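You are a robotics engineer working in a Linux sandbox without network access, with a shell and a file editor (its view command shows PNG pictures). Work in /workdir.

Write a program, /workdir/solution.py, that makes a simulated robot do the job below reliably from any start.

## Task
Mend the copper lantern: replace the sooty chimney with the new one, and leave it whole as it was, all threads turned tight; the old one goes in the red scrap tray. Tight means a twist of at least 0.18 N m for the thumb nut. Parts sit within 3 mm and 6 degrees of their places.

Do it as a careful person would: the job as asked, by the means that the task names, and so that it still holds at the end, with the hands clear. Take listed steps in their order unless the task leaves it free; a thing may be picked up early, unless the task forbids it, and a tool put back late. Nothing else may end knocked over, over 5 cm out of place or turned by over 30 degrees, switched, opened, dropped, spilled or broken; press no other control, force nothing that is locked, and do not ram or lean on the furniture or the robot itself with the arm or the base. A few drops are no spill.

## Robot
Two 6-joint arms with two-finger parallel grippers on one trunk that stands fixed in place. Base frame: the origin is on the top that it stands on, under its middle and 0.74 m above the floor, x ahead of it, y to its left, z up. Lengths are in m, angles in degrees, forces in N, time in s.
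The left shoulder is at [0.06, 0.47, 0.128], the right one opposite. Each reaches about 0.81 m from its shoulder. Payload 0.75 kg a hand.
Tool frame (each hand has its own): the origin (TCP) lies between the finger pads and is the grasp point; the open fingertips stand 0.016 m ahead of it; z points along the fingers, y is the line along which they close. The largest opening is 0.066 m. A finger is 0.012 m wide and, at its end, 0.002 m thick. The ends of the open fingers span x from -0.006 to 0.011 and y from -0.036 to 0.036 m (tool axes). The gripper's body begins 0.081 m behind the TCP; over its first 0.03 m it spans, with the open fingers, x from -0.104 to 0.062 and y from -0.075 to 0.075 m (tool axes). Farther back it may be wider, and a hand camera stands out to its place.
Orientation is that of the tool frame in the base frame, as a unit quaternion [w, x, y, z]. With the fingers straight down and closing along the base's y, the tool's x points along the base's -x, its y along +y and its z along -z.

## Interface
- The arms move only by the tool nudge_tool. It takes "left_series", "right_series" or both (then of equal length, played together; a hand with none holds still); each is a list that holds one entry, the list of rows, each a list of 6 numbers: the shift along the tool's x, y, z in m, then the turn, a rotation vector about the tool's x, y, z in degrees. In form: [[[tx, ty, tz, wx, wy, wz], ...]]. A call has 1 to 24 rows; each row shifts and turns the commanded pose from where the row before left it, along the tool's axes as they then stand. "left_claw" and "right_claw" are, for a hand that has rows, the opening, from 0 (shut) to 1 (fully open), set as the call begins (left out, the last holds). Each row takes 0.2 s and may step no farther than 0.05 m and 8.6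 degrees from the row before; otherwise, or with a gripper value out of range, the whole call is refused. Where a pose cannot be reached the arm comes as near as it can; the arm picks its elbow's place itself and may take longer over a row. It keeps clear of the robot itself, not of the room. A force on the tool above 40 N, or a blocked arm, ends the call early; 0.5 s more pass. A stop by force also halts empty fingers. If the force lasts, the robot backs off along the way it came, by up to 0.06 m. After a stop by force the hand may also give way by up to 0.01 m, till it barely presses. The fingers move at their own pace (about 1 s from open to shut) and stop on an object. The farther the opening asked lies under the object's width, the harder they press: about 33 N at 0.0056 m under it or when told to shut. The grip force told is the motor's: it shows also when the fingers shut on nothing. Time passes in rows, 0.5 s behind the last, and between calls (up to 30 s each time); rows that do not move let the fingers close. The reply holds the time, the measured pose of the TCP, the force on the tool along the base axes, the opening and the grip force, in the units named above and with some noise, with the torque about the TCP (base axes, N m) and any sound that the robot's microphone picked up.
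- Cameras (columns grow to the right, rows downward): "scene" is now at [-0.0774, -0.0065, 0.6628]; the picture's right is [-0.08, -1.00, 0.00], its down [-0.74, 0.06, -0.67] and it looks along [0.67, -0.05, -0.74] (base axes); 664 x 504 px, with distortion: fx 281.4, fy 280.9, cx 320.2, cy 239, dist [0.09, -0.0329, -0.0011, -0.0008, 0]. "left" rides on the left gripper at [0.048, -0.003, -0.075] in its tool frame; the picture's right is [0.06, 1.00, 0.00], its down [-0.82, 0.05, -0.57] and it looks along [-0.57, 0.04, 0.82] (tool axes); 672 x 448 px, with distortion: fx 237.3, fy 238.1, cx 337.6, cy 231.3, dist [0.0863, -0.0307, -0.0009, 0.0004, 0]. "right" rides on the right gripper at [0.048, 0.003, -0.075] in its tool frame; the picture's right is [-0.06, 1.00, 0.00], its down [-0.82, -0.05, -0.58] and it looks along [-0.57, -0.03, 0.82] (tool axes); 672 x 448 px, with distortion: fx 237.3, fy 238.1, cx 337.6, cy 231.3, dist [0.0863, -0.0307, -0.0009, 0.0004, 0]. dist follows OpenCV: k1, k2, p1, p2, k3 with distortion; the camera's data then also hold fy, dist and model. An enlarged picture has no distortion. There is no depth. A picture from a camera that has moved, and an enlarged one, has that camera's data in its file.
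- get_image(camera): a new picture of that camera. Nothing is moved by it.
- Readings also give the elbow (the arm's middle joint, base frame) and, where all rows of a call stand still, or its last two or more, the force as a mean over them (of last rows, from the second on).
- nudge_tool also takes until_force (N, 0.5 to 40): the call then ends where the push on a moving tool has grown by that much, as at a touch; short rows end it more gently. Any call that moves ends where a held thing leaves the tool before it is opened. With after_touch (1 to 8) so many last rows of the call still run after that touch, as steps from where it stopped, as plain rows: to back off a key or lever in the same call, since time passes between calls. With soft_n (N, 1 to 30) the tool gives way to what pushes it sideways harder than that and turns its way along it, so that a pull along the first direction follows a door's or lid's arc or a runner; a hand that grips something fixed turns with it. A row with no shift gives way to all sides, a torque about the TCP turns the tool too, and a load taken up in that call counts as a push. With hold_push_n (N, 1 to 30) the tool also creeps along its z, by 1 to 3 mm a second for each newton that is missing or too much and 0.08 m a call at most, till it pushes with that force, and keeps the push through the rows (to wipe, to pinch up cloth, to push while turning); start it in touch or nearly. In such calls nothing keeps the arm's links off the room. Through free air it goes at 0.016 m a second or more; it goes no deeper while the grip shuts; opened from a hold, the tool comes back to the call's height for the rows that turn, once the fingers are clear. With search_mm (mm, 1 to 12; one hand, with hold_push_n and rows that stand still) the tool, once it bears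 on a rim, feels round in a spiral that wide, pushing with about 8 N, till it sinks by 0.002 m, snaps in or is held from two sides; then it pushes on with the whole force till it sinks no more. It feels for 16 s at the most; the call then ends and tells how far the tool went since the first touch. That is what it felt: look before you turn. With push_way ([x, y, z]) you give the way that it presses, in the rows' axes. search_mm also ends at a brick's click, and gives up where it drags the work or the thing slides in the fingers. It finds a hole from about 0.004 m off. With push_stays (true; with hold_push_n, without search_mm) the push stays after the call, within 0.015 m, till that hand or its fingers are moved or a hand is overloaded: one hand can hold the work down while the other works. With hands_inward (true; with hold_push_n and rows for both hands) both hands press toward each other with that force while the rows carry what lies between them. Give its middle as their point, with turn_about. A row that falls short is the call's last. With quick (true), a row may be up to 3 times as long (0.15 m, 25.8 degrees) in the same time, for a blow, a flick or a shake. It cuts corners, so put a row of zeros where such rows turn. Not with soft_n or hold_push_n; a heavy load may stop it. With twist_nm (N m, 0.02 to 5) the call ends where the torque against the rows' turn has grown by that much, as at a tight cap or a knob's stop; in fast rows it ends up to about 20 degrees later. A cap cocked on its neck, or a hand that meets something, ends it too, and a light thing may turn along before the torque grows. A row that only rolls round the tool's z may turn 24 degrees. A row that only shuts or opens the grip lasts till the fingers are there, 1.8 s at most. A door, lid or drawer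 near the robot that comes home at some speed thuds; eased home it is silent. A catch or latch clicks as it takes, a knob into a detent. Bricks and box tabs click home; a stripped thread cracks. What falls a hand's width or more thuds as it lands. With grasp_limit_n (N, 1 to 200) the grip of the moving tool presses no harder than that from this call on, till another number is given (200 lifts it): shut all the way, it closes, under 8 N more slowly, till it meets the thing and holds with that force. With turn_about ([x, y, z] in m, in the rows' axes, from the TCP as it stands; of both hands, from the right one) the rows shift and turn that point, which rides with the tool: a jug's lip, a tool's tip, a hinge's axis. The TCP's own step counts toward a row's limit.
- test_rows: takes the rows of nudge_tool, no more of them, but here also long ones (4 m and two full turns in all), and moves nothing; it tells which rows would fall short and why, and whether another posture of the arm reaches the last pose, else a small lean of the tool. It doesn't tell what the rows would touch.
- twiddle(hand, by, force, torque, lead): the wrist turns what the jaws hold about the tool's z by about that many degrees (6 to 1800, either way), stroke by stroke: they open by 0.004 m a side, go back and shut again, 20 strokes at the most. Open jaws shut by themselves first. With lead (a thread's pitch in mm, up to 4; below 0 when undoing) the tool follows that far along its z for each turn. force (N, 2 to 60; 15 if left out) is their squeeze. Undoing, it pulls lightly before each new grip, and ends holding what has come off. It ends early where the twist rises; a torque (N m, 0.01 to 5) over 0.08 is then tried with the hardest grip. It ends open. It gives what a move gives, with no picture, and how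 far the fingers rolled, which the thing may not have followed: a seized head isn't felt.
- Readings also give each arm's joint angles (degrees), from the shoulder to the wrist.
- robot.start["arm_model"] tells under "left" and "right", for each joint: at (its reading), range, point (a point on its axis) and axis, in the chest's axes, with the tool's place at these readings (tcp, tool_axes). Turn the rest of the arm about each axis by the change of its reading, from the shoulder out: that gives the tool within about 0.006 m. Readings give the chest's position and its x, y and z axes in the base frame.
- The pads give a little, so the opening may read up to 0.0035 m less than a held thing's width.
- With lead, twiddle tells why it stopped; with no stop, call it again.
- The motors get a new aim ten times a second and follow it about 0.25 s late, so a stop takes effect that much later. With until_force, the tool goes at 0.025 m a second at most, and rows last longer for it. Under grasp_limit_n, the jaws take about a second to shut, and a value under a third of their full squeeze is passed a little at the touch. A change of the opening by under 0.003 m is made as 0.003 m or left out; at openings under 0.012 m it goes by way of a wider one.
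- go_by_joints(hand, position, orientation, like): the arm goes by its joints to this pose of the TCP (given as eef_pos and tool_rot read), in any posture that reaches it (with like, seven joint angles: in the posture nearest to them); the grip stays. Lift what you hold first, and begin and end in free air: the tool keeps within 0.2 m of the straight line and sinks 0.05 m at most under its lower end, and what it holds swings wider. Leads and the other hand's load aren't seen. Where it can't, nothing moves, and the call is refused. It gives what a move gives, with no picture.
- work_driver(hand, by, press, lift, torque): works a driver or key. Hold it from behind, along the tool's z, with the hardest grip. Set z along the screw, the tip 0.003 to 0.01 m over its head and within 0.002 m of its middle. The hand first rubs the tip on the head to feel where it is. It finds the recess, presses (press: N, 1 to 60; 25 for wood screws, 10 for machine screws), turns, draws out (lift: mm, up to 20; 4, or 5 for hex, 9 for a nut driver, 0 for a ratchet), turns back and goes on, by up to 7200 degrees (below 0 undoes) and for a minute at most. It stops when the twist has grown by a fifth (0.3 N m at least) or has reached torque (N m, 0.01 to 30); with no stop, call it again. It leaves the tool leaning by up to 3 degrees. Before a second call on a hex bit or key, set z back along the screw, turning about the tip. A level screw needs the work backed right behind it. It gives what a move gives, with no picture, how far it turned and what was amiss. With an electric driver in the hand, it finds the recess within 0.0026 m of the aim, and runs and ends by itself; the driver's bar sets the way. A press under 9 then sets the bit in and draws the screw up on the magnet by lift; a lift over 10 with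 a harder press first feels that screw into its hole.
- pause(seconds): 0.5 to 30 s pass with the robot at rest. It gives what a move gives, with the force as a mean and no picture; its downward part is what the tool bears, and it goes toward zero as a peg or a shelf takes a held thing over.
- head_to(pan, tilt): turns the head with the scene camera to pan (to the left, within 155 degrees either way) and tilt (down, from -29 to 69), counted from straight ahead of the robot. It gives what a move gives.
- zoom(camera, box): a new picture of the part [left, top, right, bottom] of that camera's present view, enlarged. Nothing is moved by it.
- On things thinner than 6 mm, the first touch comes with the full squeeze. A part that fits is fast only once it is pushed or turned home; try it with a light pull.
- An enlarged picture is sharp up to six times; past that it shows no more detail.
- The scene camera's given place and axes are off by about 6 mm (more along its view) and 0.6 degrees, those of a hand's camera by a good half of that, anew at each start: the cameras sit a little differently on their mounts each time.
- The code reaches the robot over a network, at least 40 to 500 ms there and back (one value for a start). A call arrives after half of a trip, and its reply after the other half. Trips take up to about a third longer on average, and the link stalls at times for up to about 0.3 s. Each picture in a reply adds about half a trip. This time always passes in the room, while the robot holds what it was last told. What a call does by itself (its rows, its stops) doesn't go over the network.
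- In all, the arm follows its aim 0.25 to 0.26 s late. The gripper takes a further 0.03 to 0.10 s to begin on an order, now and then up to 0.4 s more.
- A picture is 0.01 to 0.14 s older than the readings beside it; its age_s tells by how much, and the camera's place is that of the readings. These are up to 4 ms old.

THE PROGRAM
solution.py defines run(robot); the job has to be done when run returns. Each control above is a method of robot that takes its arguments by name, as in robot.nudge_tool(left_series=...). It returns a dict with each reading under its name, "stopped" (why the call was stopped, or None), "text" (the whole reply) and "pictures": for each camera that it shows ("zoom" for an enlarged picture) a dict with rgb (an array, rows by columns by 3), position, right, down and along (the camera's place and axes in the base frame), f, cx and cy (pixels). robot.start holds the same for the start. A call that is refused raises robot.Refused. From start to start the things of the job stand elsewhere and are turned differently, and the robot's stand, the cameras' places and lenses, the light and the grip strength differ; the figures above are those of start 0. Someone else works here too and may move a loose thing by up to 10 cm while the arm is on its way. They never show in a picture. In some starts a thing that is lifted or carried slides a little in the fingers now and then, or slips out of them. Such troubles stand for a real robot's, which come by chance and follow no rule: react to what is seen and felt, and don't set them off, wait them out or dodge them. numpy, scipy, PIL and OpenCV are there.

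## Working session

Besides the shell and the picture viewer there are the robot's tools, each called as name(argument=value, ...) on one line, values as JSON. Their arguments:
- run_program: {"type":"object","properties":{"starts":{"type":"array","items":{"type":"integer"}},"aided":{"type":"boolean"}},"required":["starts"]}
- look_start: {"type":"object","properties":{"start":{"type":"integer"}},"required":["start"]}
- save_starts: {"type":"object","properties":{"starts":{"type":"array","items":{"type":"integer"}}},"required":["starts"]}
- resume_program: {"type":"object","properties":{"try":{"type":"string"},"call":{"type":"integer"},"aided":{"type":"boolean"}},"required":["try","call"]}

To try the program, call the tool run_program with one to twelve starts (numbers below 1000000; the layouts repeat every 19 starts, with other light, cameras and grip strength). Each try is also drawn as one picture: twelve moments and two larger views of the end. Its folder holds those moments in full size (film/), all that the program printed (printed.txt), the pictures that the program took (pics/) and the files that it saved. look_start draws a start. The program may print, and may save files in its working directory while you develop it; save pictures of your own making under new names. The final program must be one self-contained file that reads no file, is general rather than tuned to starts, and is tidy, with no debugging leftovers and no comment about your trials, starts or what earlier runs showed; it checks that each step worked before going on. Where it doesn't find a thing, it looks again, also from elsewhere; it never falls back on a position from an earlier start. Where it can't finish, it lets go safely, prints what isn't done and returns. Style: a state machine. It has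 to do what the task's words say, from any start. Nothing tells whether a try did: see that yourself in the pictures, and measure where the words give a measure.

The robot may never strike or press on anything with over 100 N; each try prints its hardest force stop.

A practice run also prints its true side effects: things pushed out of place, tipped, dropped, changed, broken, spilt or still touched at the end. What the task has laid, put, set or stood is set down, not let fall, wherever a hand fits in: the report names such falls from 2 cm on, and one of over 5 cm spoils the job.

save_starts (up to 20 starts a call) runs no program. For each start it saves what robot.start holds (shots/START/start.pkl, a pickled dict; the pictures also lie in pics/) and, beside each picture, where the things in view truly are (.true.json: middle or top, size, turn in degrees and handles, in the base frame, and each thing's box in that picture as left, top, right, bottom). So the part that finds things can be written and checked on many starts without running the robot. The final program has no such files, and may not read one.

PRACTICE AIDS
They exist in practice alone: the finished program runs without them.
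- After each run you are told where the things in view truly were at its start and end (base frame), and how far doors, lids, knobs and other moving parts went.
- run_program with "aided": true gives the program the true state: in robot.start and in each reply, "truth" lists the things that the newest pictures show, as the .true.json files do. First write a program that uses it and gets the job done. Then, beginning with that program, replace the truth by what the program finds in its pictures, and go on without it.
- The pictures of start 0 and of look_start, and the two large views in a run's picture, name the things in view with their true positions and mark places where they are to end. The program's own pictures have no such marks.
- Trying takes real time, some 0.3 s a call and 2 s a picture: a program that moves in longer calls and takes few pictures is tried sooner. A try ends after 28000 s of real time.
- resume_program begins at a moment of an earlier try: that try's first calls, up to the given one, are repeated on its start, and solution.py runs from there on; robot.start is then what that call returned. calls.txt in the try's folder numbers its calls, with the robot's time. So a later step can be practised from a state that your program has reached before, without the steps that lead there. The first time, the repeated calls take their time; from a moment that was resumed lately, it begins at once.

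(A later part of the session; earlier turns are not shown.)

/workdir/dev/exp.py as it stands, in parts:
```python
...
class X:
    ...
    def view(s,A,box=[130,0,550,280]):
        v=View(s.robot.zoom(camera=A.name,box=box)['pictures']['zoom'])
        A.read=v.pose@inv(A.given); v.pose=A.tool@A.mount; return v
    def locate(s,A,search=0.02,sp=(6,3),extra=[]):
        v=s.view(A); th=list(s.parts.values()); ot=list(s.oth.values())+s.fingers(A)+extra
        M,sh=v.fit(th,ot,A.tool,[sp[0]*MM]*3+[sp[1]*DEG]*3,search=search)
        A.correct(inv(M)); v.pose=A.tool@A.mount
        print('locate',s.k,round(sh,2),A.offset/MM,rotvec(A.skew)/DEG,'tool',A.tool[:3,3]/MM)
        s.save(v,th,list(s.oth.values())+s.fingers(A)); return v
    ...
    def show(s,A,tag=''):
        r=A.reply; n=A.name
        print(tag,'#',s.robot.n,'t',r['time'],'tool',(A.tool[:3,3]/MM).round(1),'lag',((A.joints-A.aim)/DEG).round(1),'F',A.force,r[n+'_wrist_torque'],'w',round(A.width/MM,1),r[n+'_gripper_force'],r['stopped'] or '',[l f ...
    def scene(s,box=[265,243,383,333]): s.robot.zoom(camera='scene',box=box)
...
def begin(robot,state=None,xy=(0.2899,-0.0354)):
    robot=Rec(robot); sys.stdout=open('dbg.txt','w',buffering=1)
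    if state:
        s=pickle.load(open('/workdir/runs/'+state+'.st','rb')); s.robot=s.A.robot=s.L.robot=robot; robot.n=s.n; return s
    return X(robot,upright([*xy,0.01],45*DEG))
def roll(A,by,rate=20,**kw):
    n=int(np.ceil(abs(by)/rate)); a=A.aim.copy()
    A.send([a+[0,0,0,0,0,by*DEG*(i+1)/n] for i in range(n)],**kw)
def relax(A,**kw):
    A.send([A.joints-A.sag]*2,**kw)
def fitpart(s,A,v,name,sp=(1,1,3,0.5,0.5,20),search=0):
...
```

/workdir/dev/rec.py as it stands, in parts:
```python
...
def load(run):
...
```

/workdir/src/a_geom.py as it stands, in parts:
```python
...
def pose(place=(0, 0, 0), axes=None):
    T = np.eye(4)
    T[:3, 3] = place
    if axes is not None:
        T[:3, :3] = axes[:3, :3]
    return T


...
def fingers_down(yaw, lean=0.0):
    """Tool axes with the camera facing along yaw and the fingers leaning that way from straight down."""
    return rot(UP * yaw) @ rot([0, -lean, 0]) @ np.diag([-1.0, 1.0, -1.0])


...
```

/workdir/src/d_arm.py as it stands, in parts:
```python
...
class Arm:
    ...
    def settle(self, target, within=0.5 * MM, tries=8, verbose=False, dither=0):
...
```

```bash
cd /workdir && cat src/c_vision.py src/d_arm.py
```

```text
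from b_shapes import *
# ----------------------------------------------------------------------------
# Seeing: shapes are fitted to the edges in a picture
# ----------------------------------------------------------------------------

class View:
    """A picture without distortion, and the pose of its camera (x right, y down, z along)."""

    def __init__(self, picture):
        rgb = np.ascontiguousarray(picture["rgb"], np.uint8)
        self.f, self.centre = float(picture["f"]), np.array([picture["cx"], picture["cy"]], float)
        if picture.get("dist") is not None:
            lens = np.array([[self.f, 0, self.centre[0]], [0, picture["fy"], self.centre[1]], [0, 0, 1]])
            plain = lens.copy()
            plain[1, 1] = self.f
            rgb = cv2.undistort(rgb, lens, np.array(picture["dist"], float), None, plain)
        axes = np.array([picture["right"], picture["down"], picture["along"]], float).T
        self.pose = pose(picture["position"], Rotation.from_matrix(axes).as_matrix())
        self.rgb = rgb
        self.size = np.array(rgb.shape[1::-1])
        level = np.log(cv2.GaussianBlur(rgb.astype(np.float32), (0, 0), 0.9) + 20)
        r, g, b = cv2.split(level)
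        self.tones = cv2.merge([(r + g + b) / 3, 1.5 * (r - g), (r + g) / 2 - b])

    def project(self, points):
        local = apply(inv(self.pose), points)
        return self.f * local[..., :2] / np.maximum(local[..., 2:], 1e-4) + self.centre

    def on_level(self, pixels, z):
        """Where the rays through these pixels meet the level plane at height z."""
        flat = (np.asarray(pixels, float) - self.centre) / self.f
        rays = np.concatenate([flat, np.ones(flat.shape[:-1] + (1,))], -1) @ self.pose[:3, :3].T
        return self.pose[:3, 3] + rays * (z - self.pose[2, 3]) / np.minimum(rays[..., 2:], -1e-3)

    def edge_points(self, things, others=(), spacing=5.0, border=4):
        """Points on the visible edges of things, a list of (shape, pose), with the edges' directions."""
        eye = self.pose[:3, 3]
        points, ways = [], []
        for shape, T in things:
            a, b = (apply(T, ends) for ends in shape.outline(apply(inv(T), eye)))
            length = np.minimum(np.linalg.norm(self.project(a) - self.project(b), axis=1), 1500)
            total = np.cumsum(length)
            marks = np.arange(spacing / 2, total[-1] if len(total) else 0, spacing)
            k = np.searchsorted(total, marks)
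            points.append(b[k] + (a[k] - b[k]) * ((total[k] - marks) / length[k])[:, None])
            ways.append(unit(b[k] - a[k]))
        points, ways = np.vstack(points), np.vstack(ways)
        pixels = self.project(points)
        keep = np.all((pixels > border) & (pixels < self.size - 1 - border), 1)
        points, ways = points[keep], ways[keep]
        for group, grow in ((things, -0.1 * MM), (others, 0.7 * MM)):
            for shape, T in group:
                if not shape.clear:
                    keep = ~shape.hides(apply(inv(T), eye), apply(inv(T), points), grow)
                    points, ways = points[keep], ways[keep]
        return points, ways

    def normals(self, points, ways):
        pixels = self.project(points)
        along = unit(self.project(points + 0.1 * MM * ways) - pixels)
        return pixels, along[:, ::-1] * [1, -1]

    def steps_across(self, pixels, normals, reach):
        """For each pixel, the offsets along its normal and the strengths of the tone steps there."""
        offsets = np.arange(-reach - 2, reach + 3, dtype=float)
        grid = pixels[:, None] + normals[:, None] * offsets[None, :, None]
        side = (normals[:, ::-1] * [1, -1])[:, None]
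        tones = sum(cv2.remap(self.tones, (grid + k * side).astype(np.float32), None, cv2.INTER_LINEAR,
                              borderMode=cv2.BORDER_REPLICATE) for k in (-2, 0, 2)) / 3
        slope = np.linalg.norm(tones[:, 2:] - tones[:, :-2], axis=2) / 2
        before, here, after = slope[:, :-2], slope[:, 1:-1], slope[:, 2:]
        peak = (here >= before) & (here > after) & (here > 0.012)
        fine = np.clip(0.5 * (before - after) / np.minimum(before - 2 * here + after, -1e-9), -0.5, 0.5)
        return offsets[2:-2] + fine, np.where(peak, here / (here + 0.03), 0)

    def best_shifts(self, pixels, normals, reach, count):
        """The shifts in the picture, up to reach pixels, that lay these edge pixels best on the picture's edges."""
        scale = int(np.clip(reach // 20, 2, 4))
        small = cv2.resize(self.tones, None, fx=1 / scale, fy=1 / scale, interpolation=cv2.INTER_AREA)
        gx, gy = cv2.Sobel(small, -1, 1, 0, scale=1 / 8), cv2.Sobel(small, -1, 0, 1, scale=1 / 8)
        xx, yy, xy = (gx * gx).sum(2), (gy * gy).sum(2), (gx * gy).sum(2)
        field = cv2.GaussianBlur(cv2.merge([xx - yy, 2 * xy]) / (xx + yy + 0.03 ** 2)[..., None], (0, 0), 1.0)
        r = int(reach // scale) + 1
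        field = np.pad(field, ((r, r), (r, r), (0, 0)))
        score = np.zeros((2 * r + 1, 2 * r + 1), np.float32)
        cells = np.clip(((pixels + 0.5) // scale).astype(int), 0, np.array(small.shape[1::-1]) - 1)
        for (u, v), (nx, ny) in zip(cells, normals):
            patch = field[v:v + 2 * r + 1, u:u + 2 * r + 1]
            score += patch[..., 0] * (nx * nx - ny * ny) + patch[..., 1] * (2 * nx * ny)
        peaks = np.argwhere(score >= cv2.dilate(score, np.ones((5, 5))))
        peaks = peaks[np.argsort(-score[peaks[:, 0], peaks[:, 1]])[:count]]
        return (peaks[:, ::-1] - r) * float(scale)

    def refine(self, things, others, frame, spread, move, widths):
        """Improves move, a shift and turn of things in the axes of frame; gives it with the share of edges met."""
        share, count = 0.0, 0
        for width in widths:
            M = frame @ pose(move[:3], rot(move[3:])) @ inv(frame)
            points, ways = self.edge_points([(shape, M @ T) for shape, T in things], others)
            count = len(points)
            if count < 12:
                return move, 0.0, count
            pixels, normals = self.normals(points, ways)
            offsets, strength = self.steps_across(pixels, normals, int(2.5 * width + 1))
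            rate = self.rates(apply(inv(M @ frame), points), frame, move)
            rate = np.einsum("ik,ikj->ij", normals, rate)
            step = np.zeros(6)
            for sigma in width * np.array([1.0, 0.85, 0.7, 0.6]):
                likely = strength * np.exp(-0.5 * ((offsets - (rate @ step)[:, None]) / sigma) ** 2)
                total = likely.sum(1) + 1e-9
                aim = (likely * offsets).sum(1) / total
                weight = total / (total + 0.15) / (2 * sigma) ** 2
                normal = rate.T @ (rate * weight[:, None]) + np.diag(spread ** -2.0)
                step = np.linalg.solve(normal, rate.T @ (weight * aim) - move * spread ** -2.0)
            move = move + step
            miss = (offsets - (rate @ step)[:, None]) / 1.5
            share = float((np.minimum(strength / 0.45, 1) * np.exp(-0.5 * miss ** 2)).max(1).mean())
        return move, share, count

    def rates(self, local, frame, move):
        """How the pixels of these points change with each of the six numbers of move."""
        def pixels(m):
            return self.project(apply(frame @ pose(m[:3], rot(m[3:])), local))
        now = pixels(move)
        return np.stack([(pixels(move + 1e-5 * e) - now) / 1e-5 for e in np.eye(6)], -1)

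    def fit(self, things, others, frame, spread, search=0.0, guesses=3):
        """Moves things as one body onto the picture's edges.

        spread is how far they may shift along (m) and turn about (rad) the axes of frame; search is how far
        off (m) they may be across the view. Gives the motion and the share of their edges that were found.
        """
        spread = np.maximum(np.array(spread, float), 1e-6)
        starts = [np.zeros(6)]
        points, ways = self.edge_points(things, others)
        if len(points) < 12:
            return np.eye(4), 0.0
        if search:
            depth = np.median(apply(inv(self.pose), points)[:, 2])
            rate = self.rates(apply(inv(frame), points), frame, starts[0]).reshape(-1, 6)
            normal = rate.T @ rate / len(points) + np.diag(spread ** -2.0) * 25
            for shift in self.best_shifts(*self.normals(points, ways), min(search * self.f / depth, 250), guesses):
                if norm(shift) > 4:
                    starts.append(np.linalg.solve(normal, rate.T @ np.tile(shift, len(points)) / len(points)))
        tries = [self.refine(things, others, frame, spread, move, (7, 4, 2.5, 1.6)) for move in starts]
        move = max(tries, key=lambda t: t[1] * min(1.0, 1.5 * t[2] / len(points)))[0]
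        move, share, _ = self.refine(things, others, frame, spread, move, (2.0, 1.3, 1.1))
        return frame @ pose(move[:3], rot(move[3:])) @ inv(frame), share
from c_vision import *
# ----------------------------------------------------------------------------
# The arms
# ----------------------------------------------------------------------------

JOINTS = [0, 1, 3, 4, 5, 6]
WIDEST = 66 * MM
LEAST_ELBOW = 22 * DEG


class Trouble(Exception):
    """A step did not work out."""


class Chain:
    """The kinematics of one arm."""

    def __init__(self, start, name):
        model, chest = start["arm_model"][name], np.array(start["chest position"])
        self.rest = np.radians(model["at"])[JOINTS]
        self.limits = np.radians(model["range"])[JOINTS]
        self.points = np.array(model["point"])[JOINTS] + chest
        self.axes = unit(np.array(model["axis"])[JOINTS])
        self.tool = pose(model["tcp"] + chest, Rotation.from_matrix(np.array(model["tool_axes"]).T).as_matrix())

    def forward(self, joints):
        """The tool's pose and Jacobian."""
        T, points, axes = np.eye(4), [], []
        for point, axis, angle in zip(self.points, self.axes, joints - self.rest):
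            points.append(apply(T, point))
            axes.append(T[:3, :3] @ axis)
            turn = rot(axis * angle)
            T = T @ pose(point - turn @ point, turn)
        T = T @ self.tool
        return T, np.vstack([np.cross(axes, T[:3, 3] - np.array(points)).T, np.array(axes).T])

    def inverse(self, target, joints):
        """The joints near the given ones that reach the target with room to spare, or None."""
        weights = np.array([1, 1, 1, 0.2, 0.2, 0.2])
        low, high = self.limits[:, 0] + 3 * DEG, self.limits[:, 1] - 3 * DEG
        low[2] = LEAST_ELBOW
        for _ in range(40):
            T, jacobian = self.forward(joints)
            miss = weights * gap(T, target)
            if norm(miss) < 1e-5:
                return joints
            jacobian = weights[:, None] * jacobian
            step = np.linalg.solve(jacobian.T @ jacobian + 1e-5 * np.eye(6), jacobian.T @ miss)
            joints = np.clip(joints + step * min(1, 0.4 / np.abs(step).max()), low, high)
        return None


class Arm:
    def __init__(self, robot, name):
        self.robot, self.name = robot, name
        self.chain = Chain(robot.start, name)
        self.take(robot.start)
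        self.aim = self.joints.copy()
        self.sag = np.radians([0, 0.9, -0.3, 0, 0.2, 0])
        self.play = np.radians([0.3, 0.5, 0.25, 0.1, 0.1, 0.25])
        self.offset, self.skew = np.zeros(3), np.eye(3)

    def take(self, reply):
        self.reply = reply
        w, x, y, z = reply[self.name + "_tool_rot"]
        place = np.array(reply[self.name + "_eef_pos"])
        joints = np.radians(reply[self.name + "_joint angles"])[JOINTS]
        T, jacobian = self.chain.forward(joints)
        rate = jacobian[:3]
        self.joints = joints + rate.T @ np.linalg.solve(rate @ rate.T + 0.005 * np.eye(3), place - T[:3, 3])
        self.read = self.chain.forward(self.joints)[0]
        self.width = reply[self.name + "_grip_width"]
        self.force = np.array(reply[self.name + "_contact_force"])

    @property
    def tool(self):
        return pose(self.read[:3, 3] + self.offset, self.skew @ self.read[:3, :3])

    def as_read(self, tool):
        return pose(tool[:3, 3] - self.offset, self.skew.T @ tool[:3, :3])

    def correct(self, motion):
        tool = motion @ self.tool
        self.offset, self.skew = tool[:3, 3] - self.read[:3, 3], tool[:3, :3] @ self.read[:3, :3].T

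    def send(self, aims, opening=None, **options):
        poses = [self.chain.forward(joints)[0] for joints in [self.aim] + list(aims)]
        steps = [inv(a) @ b for a, b in zip(poses, poses[1:])]
        rows = [[float(x) for x in np.r_[step[:3, 3], rotvec(step) / DEG]] for step in steps]
        if opening is not None:
            options[self.name + "_claw"] = float(np.clip(opening / WIDEST, 0, 1))
        for first in range(0, len(rows), 24):
            self.take(self.robot.nudge_tool(**{self.name + "_series": [rows[first:first + 24]]}, **options))
        self.aim = aims[-1]

    def learn(self, before):
        moved, lag = self.joints - before, self.joints - self.aim
        for j in range(6):
            way = np.sign(moved[j]) if abs(moved[j]) > 0.12 * DEG else np.sign(self.sag[j] - lag[j])
            extra = way * (self.sag[j] - lag[j]) - self.play[j]
            if abs(moved[j]) > 0.12 * DEG or extra > 0:
                share = 0.0 if abs(moved).max() > 5 * DEG else 0.35
                self.sag[j] -= 0.7 * (1 - share) * way * extra
                self.play[j] = np.clip(self.play[j] + 0.7 * share * extra, 0, 2 * DEG)

    def glide(self, target, speed=0.03):
        start, end = self.read, self.as_read(target)
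        way = gap(start, end)
        count = int(np.ceil(max(norm(way[:3]) / speed, norm(way[3:]) / (7 * DEG), 1)))
        parts = list(np.arange(1, count) / count) + [1 - 0.4 / count, 1 - 0.1 / count, 1]
        joints, aims = self.joints, []
        for part in parts:
            ahead = self.chain.inverse(pose(start[:3, 3] + part * way[:3], rot(part * way[3:]) @ start[:3, :3]), joints)
            last = aims[-1] if aims else self.aim
            aims.append(np.where(np.abs(ahead - joints) > 1e-6, ahead - self.sag + np.sign(ahead - joints) * self.play, last))
            joints = ahead
        before = self.joints
        self.send(aims)
        self.learn(before)

    def settle(self, target, within=0.5 * MM, tries=8, verbose=False, dither=0):
        end = self.as_read(target)
        for k in range(tries + 1):
            miss = gap(self.read, end)
            if verbose: print('   ', k, (miss[:3] / MM).round(1), (miss[3:] / DEG).round(1), end='')
            if (norm(miss[:3]) < within and norm(miss[3:]) < 0.8 * DEG) or k == tries:
                if verbose: print()
                return k
            weights = np.array([1 / (0.2 * MM)] * 3 + [1 / (0.5 * DEG)] * 3)
            jacobian = weights[:, None] * self.chain.forward(self.joints)[1]
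            free = np.ones(6, bool)
            for _ in range(2):
                step = np.zeros(6)
                part = jacobian[:, free]
                step[free] = np.linalg.solve(part.T @ part + np.eye(free.sum()) / (1.0 * DEG) ** 2, part.T @ (weights * miss))
                free &= np.abs(step) > 0.03 * DEG
            aim = np.where(step != 0, self.joints + step - self.sag + np.sign(step) * self.play, self.aim)
            before = self.joints
            self.send([self.aim + 0.7 * (aim - self.aim) + [0, 0, 0, 0, 0, dither * DEG * (-1 if step[5] > 0 else 1)], aim])
            if verbose: print(' want', (step / DEG).round(2), 'got', ((self.joints - before) / DEG).round(2))
            self.learn(before)
```

```bash
cd /workdir && cat dev/exp.py dev/rec.py dev/dv.py dev/bundle.py solution.py last.sh mont.py tab.py
```

```text
import sys,pickle; sys.path[:0]=['/workdir/src','/workdir/dev']
from d_arm import *
from rec import Rec
from dv import draw
from PIL import Image
np.set_printoptions(suppress=True,linewidth=200,precision=2)
class X:
    def __init__(s,robot,T):
        s.robot=robot; s.L=Arm(robot,'left'); s.A=Arm(robot,'right'); s.T=T; s.k=0
        at=s.at
        s.parts=dict(foot=(FOOT,T),cowl=(COWL,at(122)),yoke=(YOKE,at(162)),far=(NUT,at(167,50)),near=(NUT,at(167,-50)))
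        s.oth=dict(globe=(GLOBE,at(38)))
    def at(s,z,x=0): return s.T@pose([x*MM,0,z*MM])
    def fingers(s,A,S=FINGERS): return [(S[k],A.tool@pose([0,k*A.width/2,0])) for k in (-1,1)]
    def calib(s,A):
        v=View(s.robot.zoom(camera=A.name,box=[200,140,470,320])['pictures']['zoom'])
        A.given=inv(A.read)@v.pose
        M,sh=v.fit(s.fingers(A,FINGER_EDGES),[],A.tool,[4*MM]*3+[0.3*DEG]*3,search=0.01)
        A.mount=inv(A.read)@inv(M)@v.pose; print('calib',sh,gap(A.given,A.mount)*np.r_[[1e3]*3,[1/DEG]*3])
    def view(s,A,box=[130,0,550,280]):
        v=View(s.robot.zoom(camera=A.name,box=box)['pictures']['zoom'])
        A.read=v.pose@inv(A.given); v.pose=A.tool@A.mount; return v
    def locate(s,A,search=0.02,sp=(6,3),extra=[]):
        v=s.view(A); th=list(s.parts.values()); ot=list(s.oth.values())+s.fingers(A)+extra
        M,sh=v.fit(th,ot,A.tool,[sp[0]*MM]*3+[sp[1]*DEG]*3,search=search)
        A.correct(inv(M)); v.pose=A.tool@A.mount
        print('locate',s.k,round(sh,2),A.offset/MM,rotvec(A.skew)/DEG,'tool',A.tool[:3,3]/MM)
        s.save(v,th,list(s.oth.values())+s.fingers(A)); return v
    def save(s,v,th,ot):
        Image.fromarray(draw(v,th,ot)).save(f'o{s.k:02d}.png'); s.k+=1
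    def show(s,A,tag=''):
        r=A.reply; n=A.name
        print(tag,'#',s.robot.n,'t',r['time'],'tool',(A.tool[:3,3]/MM).round(1),'lag',((A.joints-A.aim)/DEG).round(1),'F',A.force,r[n+'_wrist_torque'],'w',round(A.width/MM,1),r[n+'_gripper_force'],r['stopped'] or '',[l for l in r['text'].split('\n') if not l.startswith(('left_','right_','time','chest','head','right joints','left joints'))])
    def scene(s,box=[265,243,383,333]): s.robot.zoom(camera='scene',box=box)
    def keep(s,name):
        r=s.robot; s.robot=s.A.robot=s.L.robot=None; s.n=r.n
        pickle.dump(s,open(name+'.st','wb')); s.robot=s.A.robot=s.L.robot=r; print('KEEP',name,r.n)
def begin(robot,state=None,xy=(0.2899,-0.0354)):
    robot=Rec(robot); sys.stdout=open('dbg.txt','w',buffering=1)
    if state:
        s=pickle.load(open('/workdir/runs/'+state+'.st','rb')); s.robot=s.A.robot=s.L.robot=robot; robot.n=s.n; return s
    return X(robot,upright([*xy,0.01],45*DEG))
def roll(A,by,rate=20,**kw):
    n=int(np.ceil(abs(by)/rate)); a=A.aim.copy()
    A.send([a+[0,0,0,0,0,by*DEG*(i+1)/n] for i in range(n)],**kw)
def relax(A,**kw):
    A.send([A.joints-A.sag]*2,**kw)
def fitpart(s,A,v,name,sp=(1,1,3,0.5,0.5,20),search=0):
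    sh,T=s.parts[name]; ot=[p for k,p in s.parts.items() if k!=name]+list(s.oth.values())+s.fingers(A)
    R=[]
    for a in ((0,10,20) if sh is NUT or len(sh.points)==len(NUT.points) else (0,)):
        T1=T@upright([0,0,0],a*DEG)
        M,share=v.fit([(sh,T1)],ot,T1,np.array(sp)*[MM,MM,MM,DEG,DEG,DEG],search=search); R.append((share,M@T1))
    share,T=max(R,key=lambda r:r[0]); s.parts[name]=(sh,T)
    print('  part',name,round(share,2),(inv(s.T)@T)[:3,3]/MM,'axis',T[:3,2][:2]/DEG,'yaw',round(bearing(T[:3,0])/DEG,1))
    return T
import pickle, glob, os, numpy as np
class Rec:
    """Dev proxy: logs each call and reply (pictures by their order in pics/)."""
    def __init__(s,robot):
        s._r=robot; s.start=robot.start; s.Refused=robot.Refused; s._f=open('log.pkl','wb'); s.n=0; s.npic=0
        s._log('start',{},robot.start)
    def _log(s,name,kw,r):
        d=dict(r); d['pictures']={c:{k:v for k,v in p.items() if k!='rgb'} for c,p in r.get('pictures',{}).items()}
        pickle.dump((name,kw,d),s._f); s._f.flush()
    def __getattr__(s,name):
        def f(**kw):
            s.n+=1
            r=getattr(s._r,name)(**kw); s._log(name,kw,r); return r
        return f
def load(run):
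    from PIL import Image
    L=[]; f=open(run+'/log.pkl','rb')
    while True:
        try: L.append(pickle.load(f))
        except EOFError: break
    files=sorted((p for p in glob.glob(run+'/pics/*.png') if not os.path.basename(p).startswith('000')),key=lambda p:int(os.path.basename(p).split('_')[0]))
    pics=[]; last=L[0][2]
    for name,kw,d in L[1:]:
        if 'time' in d: last=d
        for c,p in d['pictures'].items():
            p=dict(p); p['cam']=kw['camera']; p['read']=last; p['truth']=d.get('truth'); pics.append(p)
    files=files[len(files)-len(pics):]
    for p,fn in zip(pics,files): p['file']=fn; p['rgb']=np.array(Image.open(fn).convert('RGB'))
    return L,pics
import sys; sys.path[:0]=['/workdir/src','/workdir/dev']
from c_vision import *
import rec,time
from PIL import Image, ImageDraw
np.set_printoptions(suppress=True,linewidth=200,precision=2)
def rd(d,h):
    q=d[h+'_tool_rot']; return pose(d[h+'_eef_pos'],Rotation.from_quat([q[1],q[2],q[3],q[0]]).as_matrix())
def draw(v,things,others=(),text='',img=None,col=(0,255,0)):
    im=v.rgb.copy() if img is None else img
    p,_=v.edge_points(things,others,spacing=4)
    for u in np.round(v.project(p)).astype(int): im[u[1],u[0]]=col
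    if text: cv2.putText(im,text,(3,14),0,0.5,(255,255,0),1)
    return im
def sheet(ims,cols=2,sc=1,fn='/workdir/v/a.png'):
    ims=[cv2.resize(i,None,fx=sc,fy=sc,interpolation=cv2.INTER_AREA) if sc!=1 else i for i in ims]
    h=max(i.shape[0] for i in ims); w=max(i.shape[1] for i in ims)
    W=np.zeros((h*((len(ims)+cols-1)//cols),w*cols,3),np.uint8)
    for k,i in enumerate(ims): W[h*(k//cols):h*(k//cols)+i.shape[0],w*(k%cols):w*(k%cols)+i.shape[1]]=i
    Image.fromarray(W).save(fn)
from dv import *
from scipy.spatial import cKDTree
def seg_res(v,things,meas,nrm):
    """signed distance (along nrm) from measured pixels to nearest like-directed model edge"""
    eye=v.pose[:3,3]; A=[];B=[]
    for s,T in things:
        a,b=s.outline(apply(inv(T),eye)); A.append(v.project(apply(T,a))); B.append(v.project(apply(T,b)))
    A=np.vstack(A);B=np.vstack(B); D=B-A; l=np.linalg.norm(D,axis=1)+1e-9; U=D/l[:,None]
    rel=meas[:,None]-A[None]; t=np.clip((rel*U).sum(2),0,l); off=rel-t[...,None]*U
    d=np.linalg.norm(off,axis=2)+5*np.maximum(np.abs(nrm@U.T)-0.25,0)
    k=d.argmin(1); return (off[np.arange(len(k)),k]*nrm).sum(1)
def bundle(views,groups,build,par,sd,spread,widths=(3,2,1.5,1.2,1.2),reach=0.1,verbose=True):
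    """build(par)-> function(view index)->(things,others). groups[i]: index of the shared camera correction."""
    names=list(sd); G=max(groups)+1; p0=dict(par); base=[v.pose.copy() for v in views]; X=np.zeros((G,6)); n=len(names)
    F=pose([0,0,reach])
    def setpose(i,x): views[i].pose=base[i]@F@pose(x[:3],rot(x[3:]))@inv(F)
    for w in widths:
        b0=build(par); bs=[build({**par,k:par[k]+0.03}) for k in names]
        N=np.diag(np.r_[[sd[k]**-2. for k in names],np.tile(np.array(spread)**-2.,G)]); g=-np.diag(N)*np.r_[[par[k]-p0[k] for k in names],X.ravel()]
        sh=[]
        for i,v in enumerate(views):
            th,ot=b0(i); pts,ways=v.edge_points(th,ot)
            if len(pts)<10: continue
            px,nr=v.normals(pts,ways); off,st=v.steps_across(px,nr,int(2.5*w+1))
            lk=st*np.exp(-0.5*(off/w)**2); tot=lk.sum(1)+1e-9; aim=(lk*off).sum(1)/tot; wt=tot/(tot+0.15)/(2*w)**2
            sh.append((np.minimum(st/0.45,1)*np.exp(-0.5*(off/1.5)**2)).max(1).mean())
            Jp=np.array([-seg_res(v,b(i)[0],px,nr)/0.03 for b in bs]).T.reshape(len(px),n)
            lim=3*v.f/apply(inv(v.pose),pts)[:,2]*MM; wt=wt*(np.abs(Jp).max(1,initial=0)<lim)
            Jc=[]
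            for e in np.eye(6): setpose(i,X[groups[i]]+1e-5*e); Jc.append(((v.project(pts)-px)*nr).sum(1)/1e-5)
            setpose(i,X[groups[i]])
            Jm=np.c_[Jp,np.array(Jc).T]; idx=np.r_[np.arange(n),n+6*groups[i]+np.arange(6)]
            N[np.ix_(idx,idx)]+=Jm.T@(Jm*wt[:,None]); g[idx]+=Jm.T@(wt*aim)
        d=np.linalg.solve(N,g)
        for k,x in zip(names,d): par[k]+=x
        X+=d[n:].reshape(G,6)
        for i in range(len(views)): setpose(i,X[groups[i]])
    C=np.sqrt(np.diag(np.linalg.inv(N)))
    if verbose: print('share',round(np.mean(sh),3),' '.join(f'{k}={par[k]:.2f}({c:.2f})' for k,c in zip(names,C)))
    return X,np.array(sh)
import sys; sys.path[:0]=['/workdir/dev']
from exp import *
def run(robot):
    s=begin(robot,'011_start0/free'); A=s.A; L=s.L; robot=s.robot
    T=A.tool; A.learn=lambda b:None
    for dz in (3,6,9,12,15,18,22):
        A.glide(shifted(T,[0,0,-dz*MM])); s.show(A,f'down {dz}')
    relax(A)
    for i in range(9):
        if i<5:
            roll(A,300,twist_nm=0.3); s.show(A,f'rolled {i}')
        else:
            for k in range(10):
                roll(A,30,6); s.show(A,f'rolled {i} {k}')
                if abs(A.reply['right_wrist_torque'][2])>0.25: s.view(A); return
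        if A.reply['stopped']: print(A.reply['text']); return
        relax(A,opening=38*MM)
        roll(A,-300,24)
        nut=s.parts.pop('near'); v=s.locate(A,search=0.005,sp=(3,1),extra=[nut]); s.parts['near']=nut; N=fitpart(s,A,v,'near')[:3,3]
        A.settle(pose(N+[0,0,0.0215],fingers_down(215*DEG)),0.9*MM,3)
        relax(A,opening=0,grasp_limit_n=15)
#!/bin/bash
d=$(ls -d /workdir/runs/* | tail -1); echo $d; cat $d/dbg.txt | tr -s ' ' | sed 's/\[ /[/g'
import sys
from PIL import Image, ImageDraw
import os
# usage: mont.py cols scale flip files...
if os.path.exists("/workdir/v/a.png"): os.remove("/workdir/v/a.png")
cols=int(sys.argv[1]); sc=float(sys.argv[2]); flip=int(sys.argv[3]); F=sys.argv[4:]
I=[Image.open(f).convert('RGB') for f in F]
I=[i.rotate(180) if flip and i.size==(672,448) else i for i in I]
I=[i.resize((int(i.width*sc),int(i.height*sc)),Image.LANCZOS) for i in I]
w=max(i.width for i in I); h=max(i.height for i in I)
W=Image.new('RGB',(w*cols,h*((len(I)+cols-1)//cols)))
for k,i in enumerate(I):
    ImageDraw.Draw(i).text((3,3),os.path.basename(F[k])[:-4],fill=(255,255,0)); W.paste(i,(w*(k%cols),h*(k//cols)))
W.save('/workdir/v/a.png')
import json,glob,pickle,sys
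for s in sorted(int(p.split('/')[1]) for p in glob.glob('shots/*')):
    T={}
    for c in ['scene','left','right']:
        for t in json.load(open(f'shots/{s}/pics/000_{c}.true.json'))['things']:
            T[(t['name'],tuple(t.get('centre',t.get('top'))))]=t
    d=pickle.load(open(f'shots/{s}/start.pkl','rb'))
    print('==',s,d['left_eef_pos'],d['right_eef_pos'],d['head pan, tilt'],d['chest position'],d['arm_model']['left']['point'][0],d['pictures']['scene']['position'])
    for k,t in T.items():
        print('   ',t['name'],k[1],t['size'],t['yaw'],t.get('foot_top_z'))
```

```bash
cd /workdir && cat src/a_geom.py src/b_shapes.py; python3 -c "
import pickle,pprint
d=pickle.load(open('shots/0/start.pkl','rb'))
pprint.pprint(d['arm_model'],width=200,compact=True)
print([k for k in d])
print({k:v for k,v in d['pictures']['scene'].items() if k!='rgb'})
"; cat shots/0/pics/000_scene.true.json | head -c 5000
```

```text
import cv2
import numpy as np
from scipy.spatial import ConvexHull
from scipy.spatial.transform import Rotation

MM = 0.001
DEG = np.pi / 180
UP = np.array([0.0, 0.0, 1.0])


# ----------------------------------------------------------------------------
# Poses (4 x 4 matrices; m and radians)
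# ----------------------------------------------------------------------------

def rot(vector):
    return cv2.Rodrigues(np.array(vector, float))[0]


def rotvec(matrix):
    return Rotation.from_matrix(matrix[:3, :3]).as_rotvec()


def pose(place=(0, 0, 0), axes=None):
    T = np.eye(4)
    T[:3, 3] = place
    if axes is not None:
        T[:3, :3] = axes[:3, :3]
    return T


def inv(T):
    return pose(-T[:3, :3].T @ T[:3, 3], T[:3, :3].T)


def apply(T, points):
    return np.asarray(points, float) @ T[:3, :3].T + T[:3, 3]


def shifted(T, by):
    return pose(T[:3, 3] + by, T)


def norm(vector):
    return float(np.linalg.norm(vector))


def unit(vectors):
    return vectors / np.maximum(np.linalg.norm(vectors, axis=-1, keepdims=True), 1e-12)


def wrap(angle, period=2 * np.pi):
    return (angle + period / 2) % period - period / 2


def bearing(vector):
    return float(np.arctan2(vector[1], vector[0]))


def tilt(T):
    return float(np.arccos(np.clip(T[2, 2], -1, 1)))


def upright(place, yaw=0.0):
    return pose(place, rot(UP * yaw))


def fingers_down(yaw, lean=0.0):
    """Tool axes with the camera facing along yaw and the fingers leaning that way from straight down."""
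    return rot(UP * yaw) @ rot([0, -lean, 0]) @ np.diag([-1.0, 1.0, -1.0])


def gap(start, end):
    """The shift and the turn, in the base's axes, that lead from one pose to another."""
    return np.r_[end[:3, 3] - start[:3, 3], rotvec(end[:3, :3] @ start[:3, :3].T)]
from a_geom import *
# ----------------------------------------------------------------------------
# Shapes of the things (mm; each has its origin in the middle of its underside)
# ----------------------------------------------------------------------------

def circle(radius, z, x=0.0, sides=32):
    a = np.arange(sides) * 2 * np.pi / sides
    return np.stack([x + radius * np.cos(a), radius * np.sin(a), np.full(sides, float(z))], 1)


def rim(radius, z, x=0.0, sides=32, facing=UP):
    points = circle(radius, z, x, sides)
    return np.vstack([points, points[:1]]), facing


def lathe(profile, x=0.0, sides=32):
    return np.vstack([circle(radius, z, x, sides) for radius, z in profile])


def block(length, width, bottom, top):
    return np.array([[i * length / 2, j * width / 2, z] for i in (-1, 1) for j in (-1, 1) for z in (bottom, top)])


def hoop(radius, wire, z):
    section = circle(wire, 0, radius, 10)
    cuts = [section @ rot([0, k * np.pi / 6, 0]).T + [0, 0, z] for k in range(13)]
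    return [np.vstack(pair) for pair in zip(cuts, cuts[1:])]


class Shape:
    """Convex solids, plus lines on their faces, each given with the normal of its face."""

    def __init__(self, solids, lines=(), clear=False, crease=40):
        self.hulls, edges = [], []
        for points in solids:
            hull = ConvexHull(points * MM)
            middle = hull.points.mean(0)
            planes = hull.equations[np.unique(hull.equations.round(5), axis=0, return_index=True)[1]]
            self.hulls.append((middle, np.linalg.norm(hull.points - middle, axis=1).max(), planes))
            for i, neighbours in enumerate(hull.neighbors):
                for j in neighbours[neighbours > i]:
                    n0, n1 = hull.equations[i, :3], hull.equations[j, :3]
                    if n0 @ n1 < 0.99999:
                        a, b = np.intersect1d(hull.simplices[i], hull.simplices[j])
                        edges.append((hull.points[a], hull.points[b], n0, n1, n0 @ n1 < np.cos(crease * DEG)))
        for points, normal in lines:
            edges += [(a * MM, b * MM, normal, normal, True) for a, b in zip(points, points[1:])]
        self.a, self.b, self.n0, self.n1, self.sharp = (np.array(column) for column in zip(*edges))
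        self.solids = [points * MM for points in solids]
        self.points = np.unique(np.vstack([self.a, self.b]), axis=0)
        self.clear = clear

    def outline(self, eye):
        """The ends of the edges that show from eye (in the shape's frame)."""
        front0 = np.einsum("ij,ij->i", self.n0, eye - self.a) > 0
        front1 = np.einsum("ij,ij->i", self.n1, eye - self.a) > 0
        shown = (front0 != front1) | (self.sharp & (front0 | self.clear))
        return self.a[shown], self.b[shown]

    def hides(self, eye, points, grow):
        """Which of the points lie behind this shape, grown by that much."""
        hidden = np.zeros(len(points), bool)
        rays = points - eye
        ways = unit(rays)
        for middle, radius, planes in self.hulls:
            near = np.flatnonzero(np.linalg.norm(np.cross(ways, middle - eye), axis=1) < radius + 2 * abs(grow))
            height = planes[:, :3] @ eye + planes[:, 3] - grow
            rate = rays[near] @ planes[:, :3].T
            at = -height / np.where(np.abs(rate) < 1e-12, 1e-12, rate)
            enters = np.where(rate < 0, at, 0).max(1, initial=0)
            leaves = np.where(rate >= 0, at, 1).min(1, initial=1)
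            hidden[near[enters < leaves]] = True
        return hidden


ROD_X = 50
FOOT = Shape([lathe([(64, 0), (64, 12), (62, 30), (56, 38)], sides=48),
              lathe([(22.5, 38), (22.5, 46)])]
             + [lathe([(3, 38), (3, 177), (1.5, 179)], x, 12) for x in (-ROD_X, ROD_X)])
CHIMNEY = Shape([lathe([(15, 0), (15, 72)])], [rim(13, 72)])
GLOBE = Shape([lathe([(28, 0), (28, 90)])])
COWL = Shape([lathe([(29.5, 6), (29.5, 9), (17, 13)]), lathe([(21, 15), (21, 31), (18.5, 37), (12, 40)])], crease=30)
YOKE = Shape([block(124, 20, 0, 5)] + hoop(12.5, 3, 20))
NUT = Shape([lathe([(6.5, 0), (6.5, 5)], sides=12), lathe([(13, 5), (13, 15)], sides=12)], [rim(3.3, 15, sides=12)])

FINGER_EDGE = np.array([[12.7, 10.9, -5], [8.4, 1.6, 16], [8.4, -0.15, 16], [-1.5, -0.15, 16], [-16.6, 4.2, -26]])
FINGER_BODY = [np.vstack([FINGER_EDGE, [[-1.5, 1.6, 16], [16, 3, -20], [16, 18, -20], [-28, 7, -58], [-28, 36, -58], [16, 7, -58], [16, 36, -58]]]),
               np.array([[x, y, z] for x, z in ((16, -20), (25, -28), (31, -42), (30, -66), (0, -66)) for y in (4, 36)], float)]
FINGER_EDGES = {side: Shape([], [(FINGER_EDGE * [1, side, 1], np.array([1.0, 0, 0]))]) for side in (-1, 1)}
FINGERS = {side: Shape([points * [1, side, 1] for points in FINGER_BODY]) for side in (-1, 1)}
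{'left': {'at': [59.83, 14.29, 0.01, 53.0, 0.0, 113.88, 59.52],
          'axis': [[0.0, 0.0, -1.0], [0.8645, 0.5026, 0.0], [0.0, 0.0, 0.0], [0.8645, 0.5026, 0.0], [-0.4637, 0.7975, -0.3859], [0.8645, 0.5026, 0.0], [0.0103, -0.0178, 0.9998]],
          'point': [[0.06, 0.47, -0.048], [0.06, 0.47, 0.0], [0.06, 0.47, 0.0], [0.1262, 0.3561, 0.276], [0.219, 0.1966, 0.3532], [0.2653, 0.1168, 0.3918], [0.2643, 0.1187, 0.2871]],
          'range': [[-175.0, 175.0], [-104.0, 70.0], [0.0, 0.0], [2.0, 178.0], [-175.0, 175.0], [-105.0, 126.0], [-175.0, 175.0]],
          'slides': [False, False, False, False, False, False, False],
          'tcp': [0.2634, 0.1204, 0.1921],
          'tool_axes': [[-0.9999, 0.0044, 0.0096], [0.0046, 0.9998, 0.0178], [-0.0095, 0.0178, -0.9998]]},
 'right': {'at': [-0.32, -19.1, 0.0, 91.1, 0.02, 108.93, -0.42],
           'axis': [[0.0, 0.0, 1.0], [0.0055, 1.0, 0.0], [0.0, 0.0, 0.0], [0.0055, 1.0, 0.0], [0.951, -0.0053, 0.309], [0.0054, 1.0, 0.0003], [-0.0161, 0.0004, -0.9999]],
           'point': [[0.06, -0.47, -0.048], [0.06, -0.47, 0.0], [0.06, -0.47, 0.0], [0.0181, -0.4698, 0.303], [0.2083, -0.4708, 0.3648], [0.3034, -0.4713, 0.3957], [0.3017, -0.4713, 0.291]],
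           'range': [[-175.0, 175.0], [-104.0, 70.0], [0.0, 0.0], [2.0, 178.0], [-175.0, 175.0], [-105.0, 126.0], [-175.0, 175.0]],
           'slides': [False, False, False, False, False, False, False],
           'tcp': [0.3003, -0.4713, 0.196],
           'tool_axes': [[-0.9999, -0.001, 0.0154], [-0.001, 1.0, 0.0004], [-0.0154, 0.0004, -0.9999]]}}
['stopped', 'text', 'time', 'left_eef_pos', 'left_tool_rot', 'left_contact_force', 'left_wrist_torque', 'left_grip_width', 'left_gripper_force', 'left_joint angles', 'left_elbow', 'right_eef_pos', 'right_tool_rot', 'right_contact_force', 'right_wrist_torque', 'right_grip_width', 'right_gripper_force', 'right_joint angles', 'right_elbow', 'chest position', 'chest axes', 'head pan, tilt', 'pictures', 'arm_model']
{'position': array([-0.0774, -0.0065,  0.6628]), 'right': array([-0.0787, -0.9969,  0.    ]), 'down': array([-0.7383,  0.0583, -0.6719]), 'along': array([ 0.6698, -0.0529, -0.7406]), 'f': 281.4, 'cx': 320.2, 'cy': 239.0, 'fy': 280.9, 'dist': array([ 0.09  , -0.0329, -0.0011, -0.0008,  0.    ]), 'model': 'radial', 'age_s': 0.096}
{"time_s": 0.0, "things": [{"name": "new chimney", "centre": [0.379, 0.052, 0.046], "size": [0.032, 0.03, 0.072], "yaw": -1.0, "tilt": 0, "foot_top_z": [0.01, 0.082], "box": [279, 258, 294, 284]}, {"name": "ribbed amber globe", "centre": [0.29, -0.035, 0.093], "size": [0.058, 0.058, 0.09], "yaw": 45.0, "tilt": 0, "foot_top_z": [0.048, 0.138], "box": [309, 281, 335, 309]}, {"name": "copper cowl", "centre": [0.29, -0.035, 0.152], "size": [0.059, 0.059, 0.04], "yaw": 45.0, "tilt": 0, "foot_top_z": [0.132, 0.172], "box": [309, 262, 335, 289]}, {"name": "brass yoke", "centre": [0.29, -0.035, 0.189], "size": [0.124, 0.02, 0.035], "yaw": 45.0, "tilt": 0, "foot_top_z": [0.172, 0.207], "box": [298, 254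, 349, 288]}, {"name": "thumb nut", "centre": [0.255, -0.071, 0.184], "size": [0.026, 0.026, 0.015], "yaw": 45.0, "tilt": 0, "foot_top_z": [0.177, 0.192], "box": [335, 270, 348, 284]}, {"name": "thumb nut", "centre": [0.325, 0.0, 0.184], "size": [0.026, 0.026, 0.015], "yaw": 45.0, "tilt": 0, "foot_top_z": [0.177, 0.192], "box": [299, 246, 311, 258]}, {"name": "sooty chimney", "centre": [0.29, -0.035, 0.084], "size": [0.032, 0.03, 0.072], "yaw": 45.0, "tilt": 0, "foot_top_z": [0.048, 0.12], "box": [315, 288, 329, 303]}, {"name": "scrap", "top": [0.417, 0.212, 0.014], "size": [0.124, 0.094], "yaw": 143.0}, {"name": "lantern foot", "centre": [0.29, -0.035, 0.1], "size": [0.132, 0.132, 0.179], "yaw": 45.0, "tilt": 0, "foot_top_z": [0.01, 0.189], "box": [296, 251, 348, 331]}, {"name": "red scrap tray", "centre": [0.417, 0.212, 0.023], "size": [0.13, 0.1, 0.025], "yaw": 143.0, "tilt": 0, "foot_top_z": [0.01, 0.035], "box": [198, 245, 258, 295]}, {"name": "grey work board", "centre": [0.318, -0.064, 0.005], "size": [0.62, 0.33, 0.01], "yaw": 45.0, "tilt": 0, "foot_top_z": [0.0, 0.01], "box": [227, 211, 480, 462]}, {"name": "lantern leaflet", "centre": [0.328, 0.397, 0.133], "size": [0.42, 0.193, 0.265], "yaw": 43.0, "tilt": 0, "foot_top_z": [0.0, 0.265], "box": [12, 199, 232, 406]}]}
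```

View /workdir/start0/pics/000_scene.png

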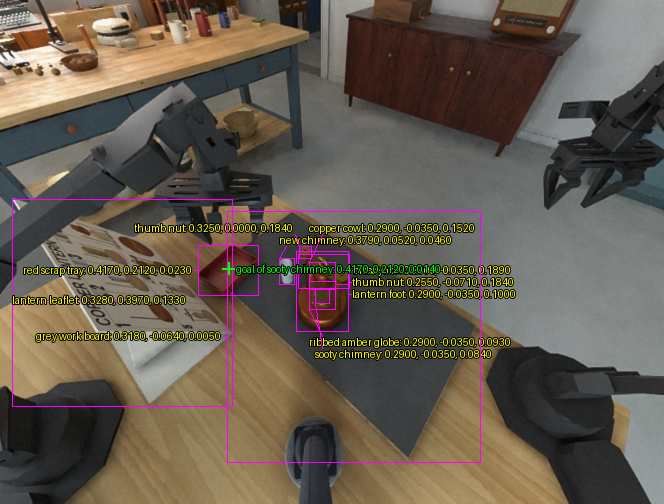

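```bash
cd /workdir && python3 mont.py 3 0.8 0 shots/{3,4,6,7,8,18}/pics/000_scene.png
```

```text
(no output)
```

View /workdir/v/a.png

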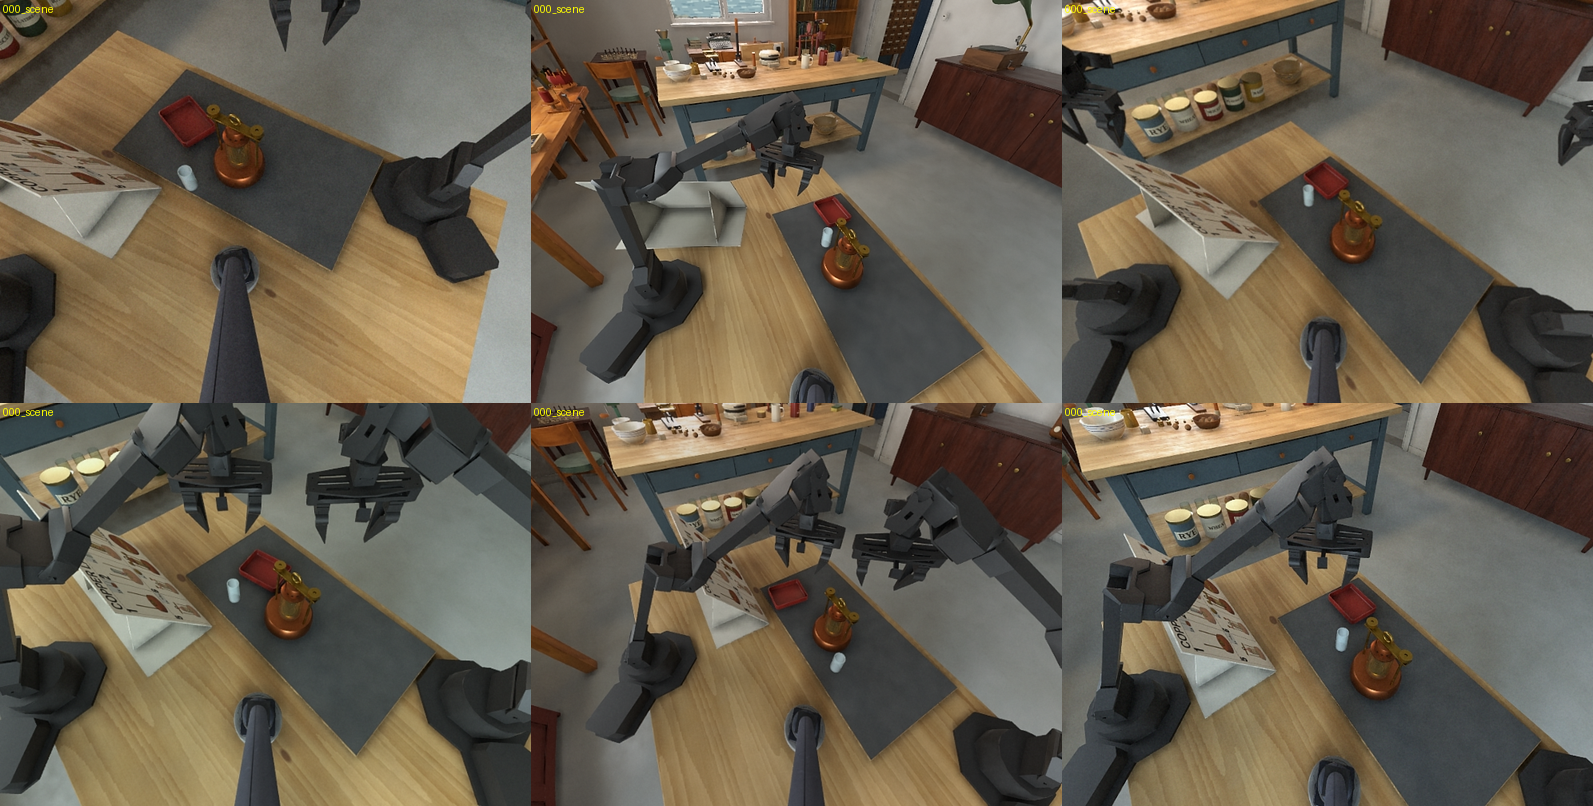

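```bash
cd /workdir && cat > solution.py <<'E'
import sys; sys.path[:0]=['/workdir/dev']
from exp import *
def run(robot):
    s=begin(robot,'009_start0/k1'); A=s.A; L=s.L; robot=s.robot
    A.learn=lambda b:None
    s.show(A,'start'); print(A.joints/DEG)
    roll(A,-(215+60),24)
    for i in range(4):
        nut=s.parts.pop('near'); v=s.locate(A,search=0.005,sp=(3,1),extra=[nut]); s.parts['near']=nut; N=fitpart(s,A,v,'near')[:3,3]
        A.settle(pose(N+[0,0,0.0215],fingers_down(215*DEG)),0.9*MM,3)
        relax(A,opening=0,grasp_limit_n=40); s.show(A,'shut')
        for k in range(15):
            roll(A,20,5); s.show(A,f'rolled {i} {k}')
            if abs(A.reply['right_wrist_torque'][2])>0.45 or A.reply['stopped']:
                s.view(A); s.scene(); print(A.reply['text']); 
                relax(A); s.show(A,'relaxed'); relax(A,opening=38*MM); s.show(A,'open'); s.view(A)
                return
        relax(A,opening=38*MM)
        roll(A,-300,24)
E
grep KEEP runs/009_start0/dbg.txt
```

```text
KEEP k0 19
KEEP k1 25
KEEP k2 31
KEEP k3 37
KEEP k4 42
KEEP k5 48
KEEP k6 54
```

resume_program(try="009_start0", call=25, aided=true)

```text
start 0: the program ran to its end; ended at 113 s after 58 calls; force stops 0; side effects: none; picture: runs/013_start0/film.png
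truly, at the start (base frame, m): new chimney middle [0.379, 0.052, 0.046], turned -1.0 degrees; ribbed amber globe middle [0.29, -0.035, 0.093], turned 45.0 degrees; copper cowl middle [0.29, -0.035, 0.152], turned 45.0 degrees; brass yoke middle [0.29, -0.035, 0.189], turned 45.0 degrees; thumb nut middle [0.255, -0.071, 0.184], turned 45.0 degrees; thumb nut middle [0.325, 0.0, 0.184], turned 45.0 degrees; sooty chimney middle [0.29, -0.035, 0.084], turned 45.0 degrees; scrap top [0.417, 0.212, 0.014], turned 143.0 degrees; lantern foot middle [0.29, -0.035, 0.1], turned 45.0 degrees; red scrap tray middle [0.417, 0.212, 0.023], turned 143.0 degrees; grey work board middle [0.318, -0.064, 0.005], turned 45.0 degrees; lantern leaflet middle [0.328, 0.397, 0.133], turned 43.0 degrees
truly, at the end (base frame, m): new chimney middle [0.379, 0.052, 0.046], turned -1.0 degrees; ribbed amber globe middle [0.284, -0.026, 0.093], turned 34.0 degrees; copper cowl middle [0.284, -0.026, 0.152], turned 34.0 degrees; brass yoke middle [0.284, -0.026, 0.189], turned 34.0 degrees; thumb nut middle [0.242, -0.053, 0.184], turned -3.0 degrees; thumb nut middle [0.326, 0.002, 0.184], turned 34.0 degrees; sooty chimney middle [0.284, -0.026, 0.084], turned 34.0 degrees; scrap top [0.417, 0.212, 0.014], turned 142.0 degrees; lantern foot middle [0.284, -0.026, 0.1], turned 34.0 degrees; grey work board middle [0.318, -0.063, 0.005], turned 45.0 degrees; lantern leaflet middle [0.328, 0.397, 0.133], turned 43.0 degrees; red scrap tray middle [0.417, 0.212, 0.023], turned 142.0 degrees
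```

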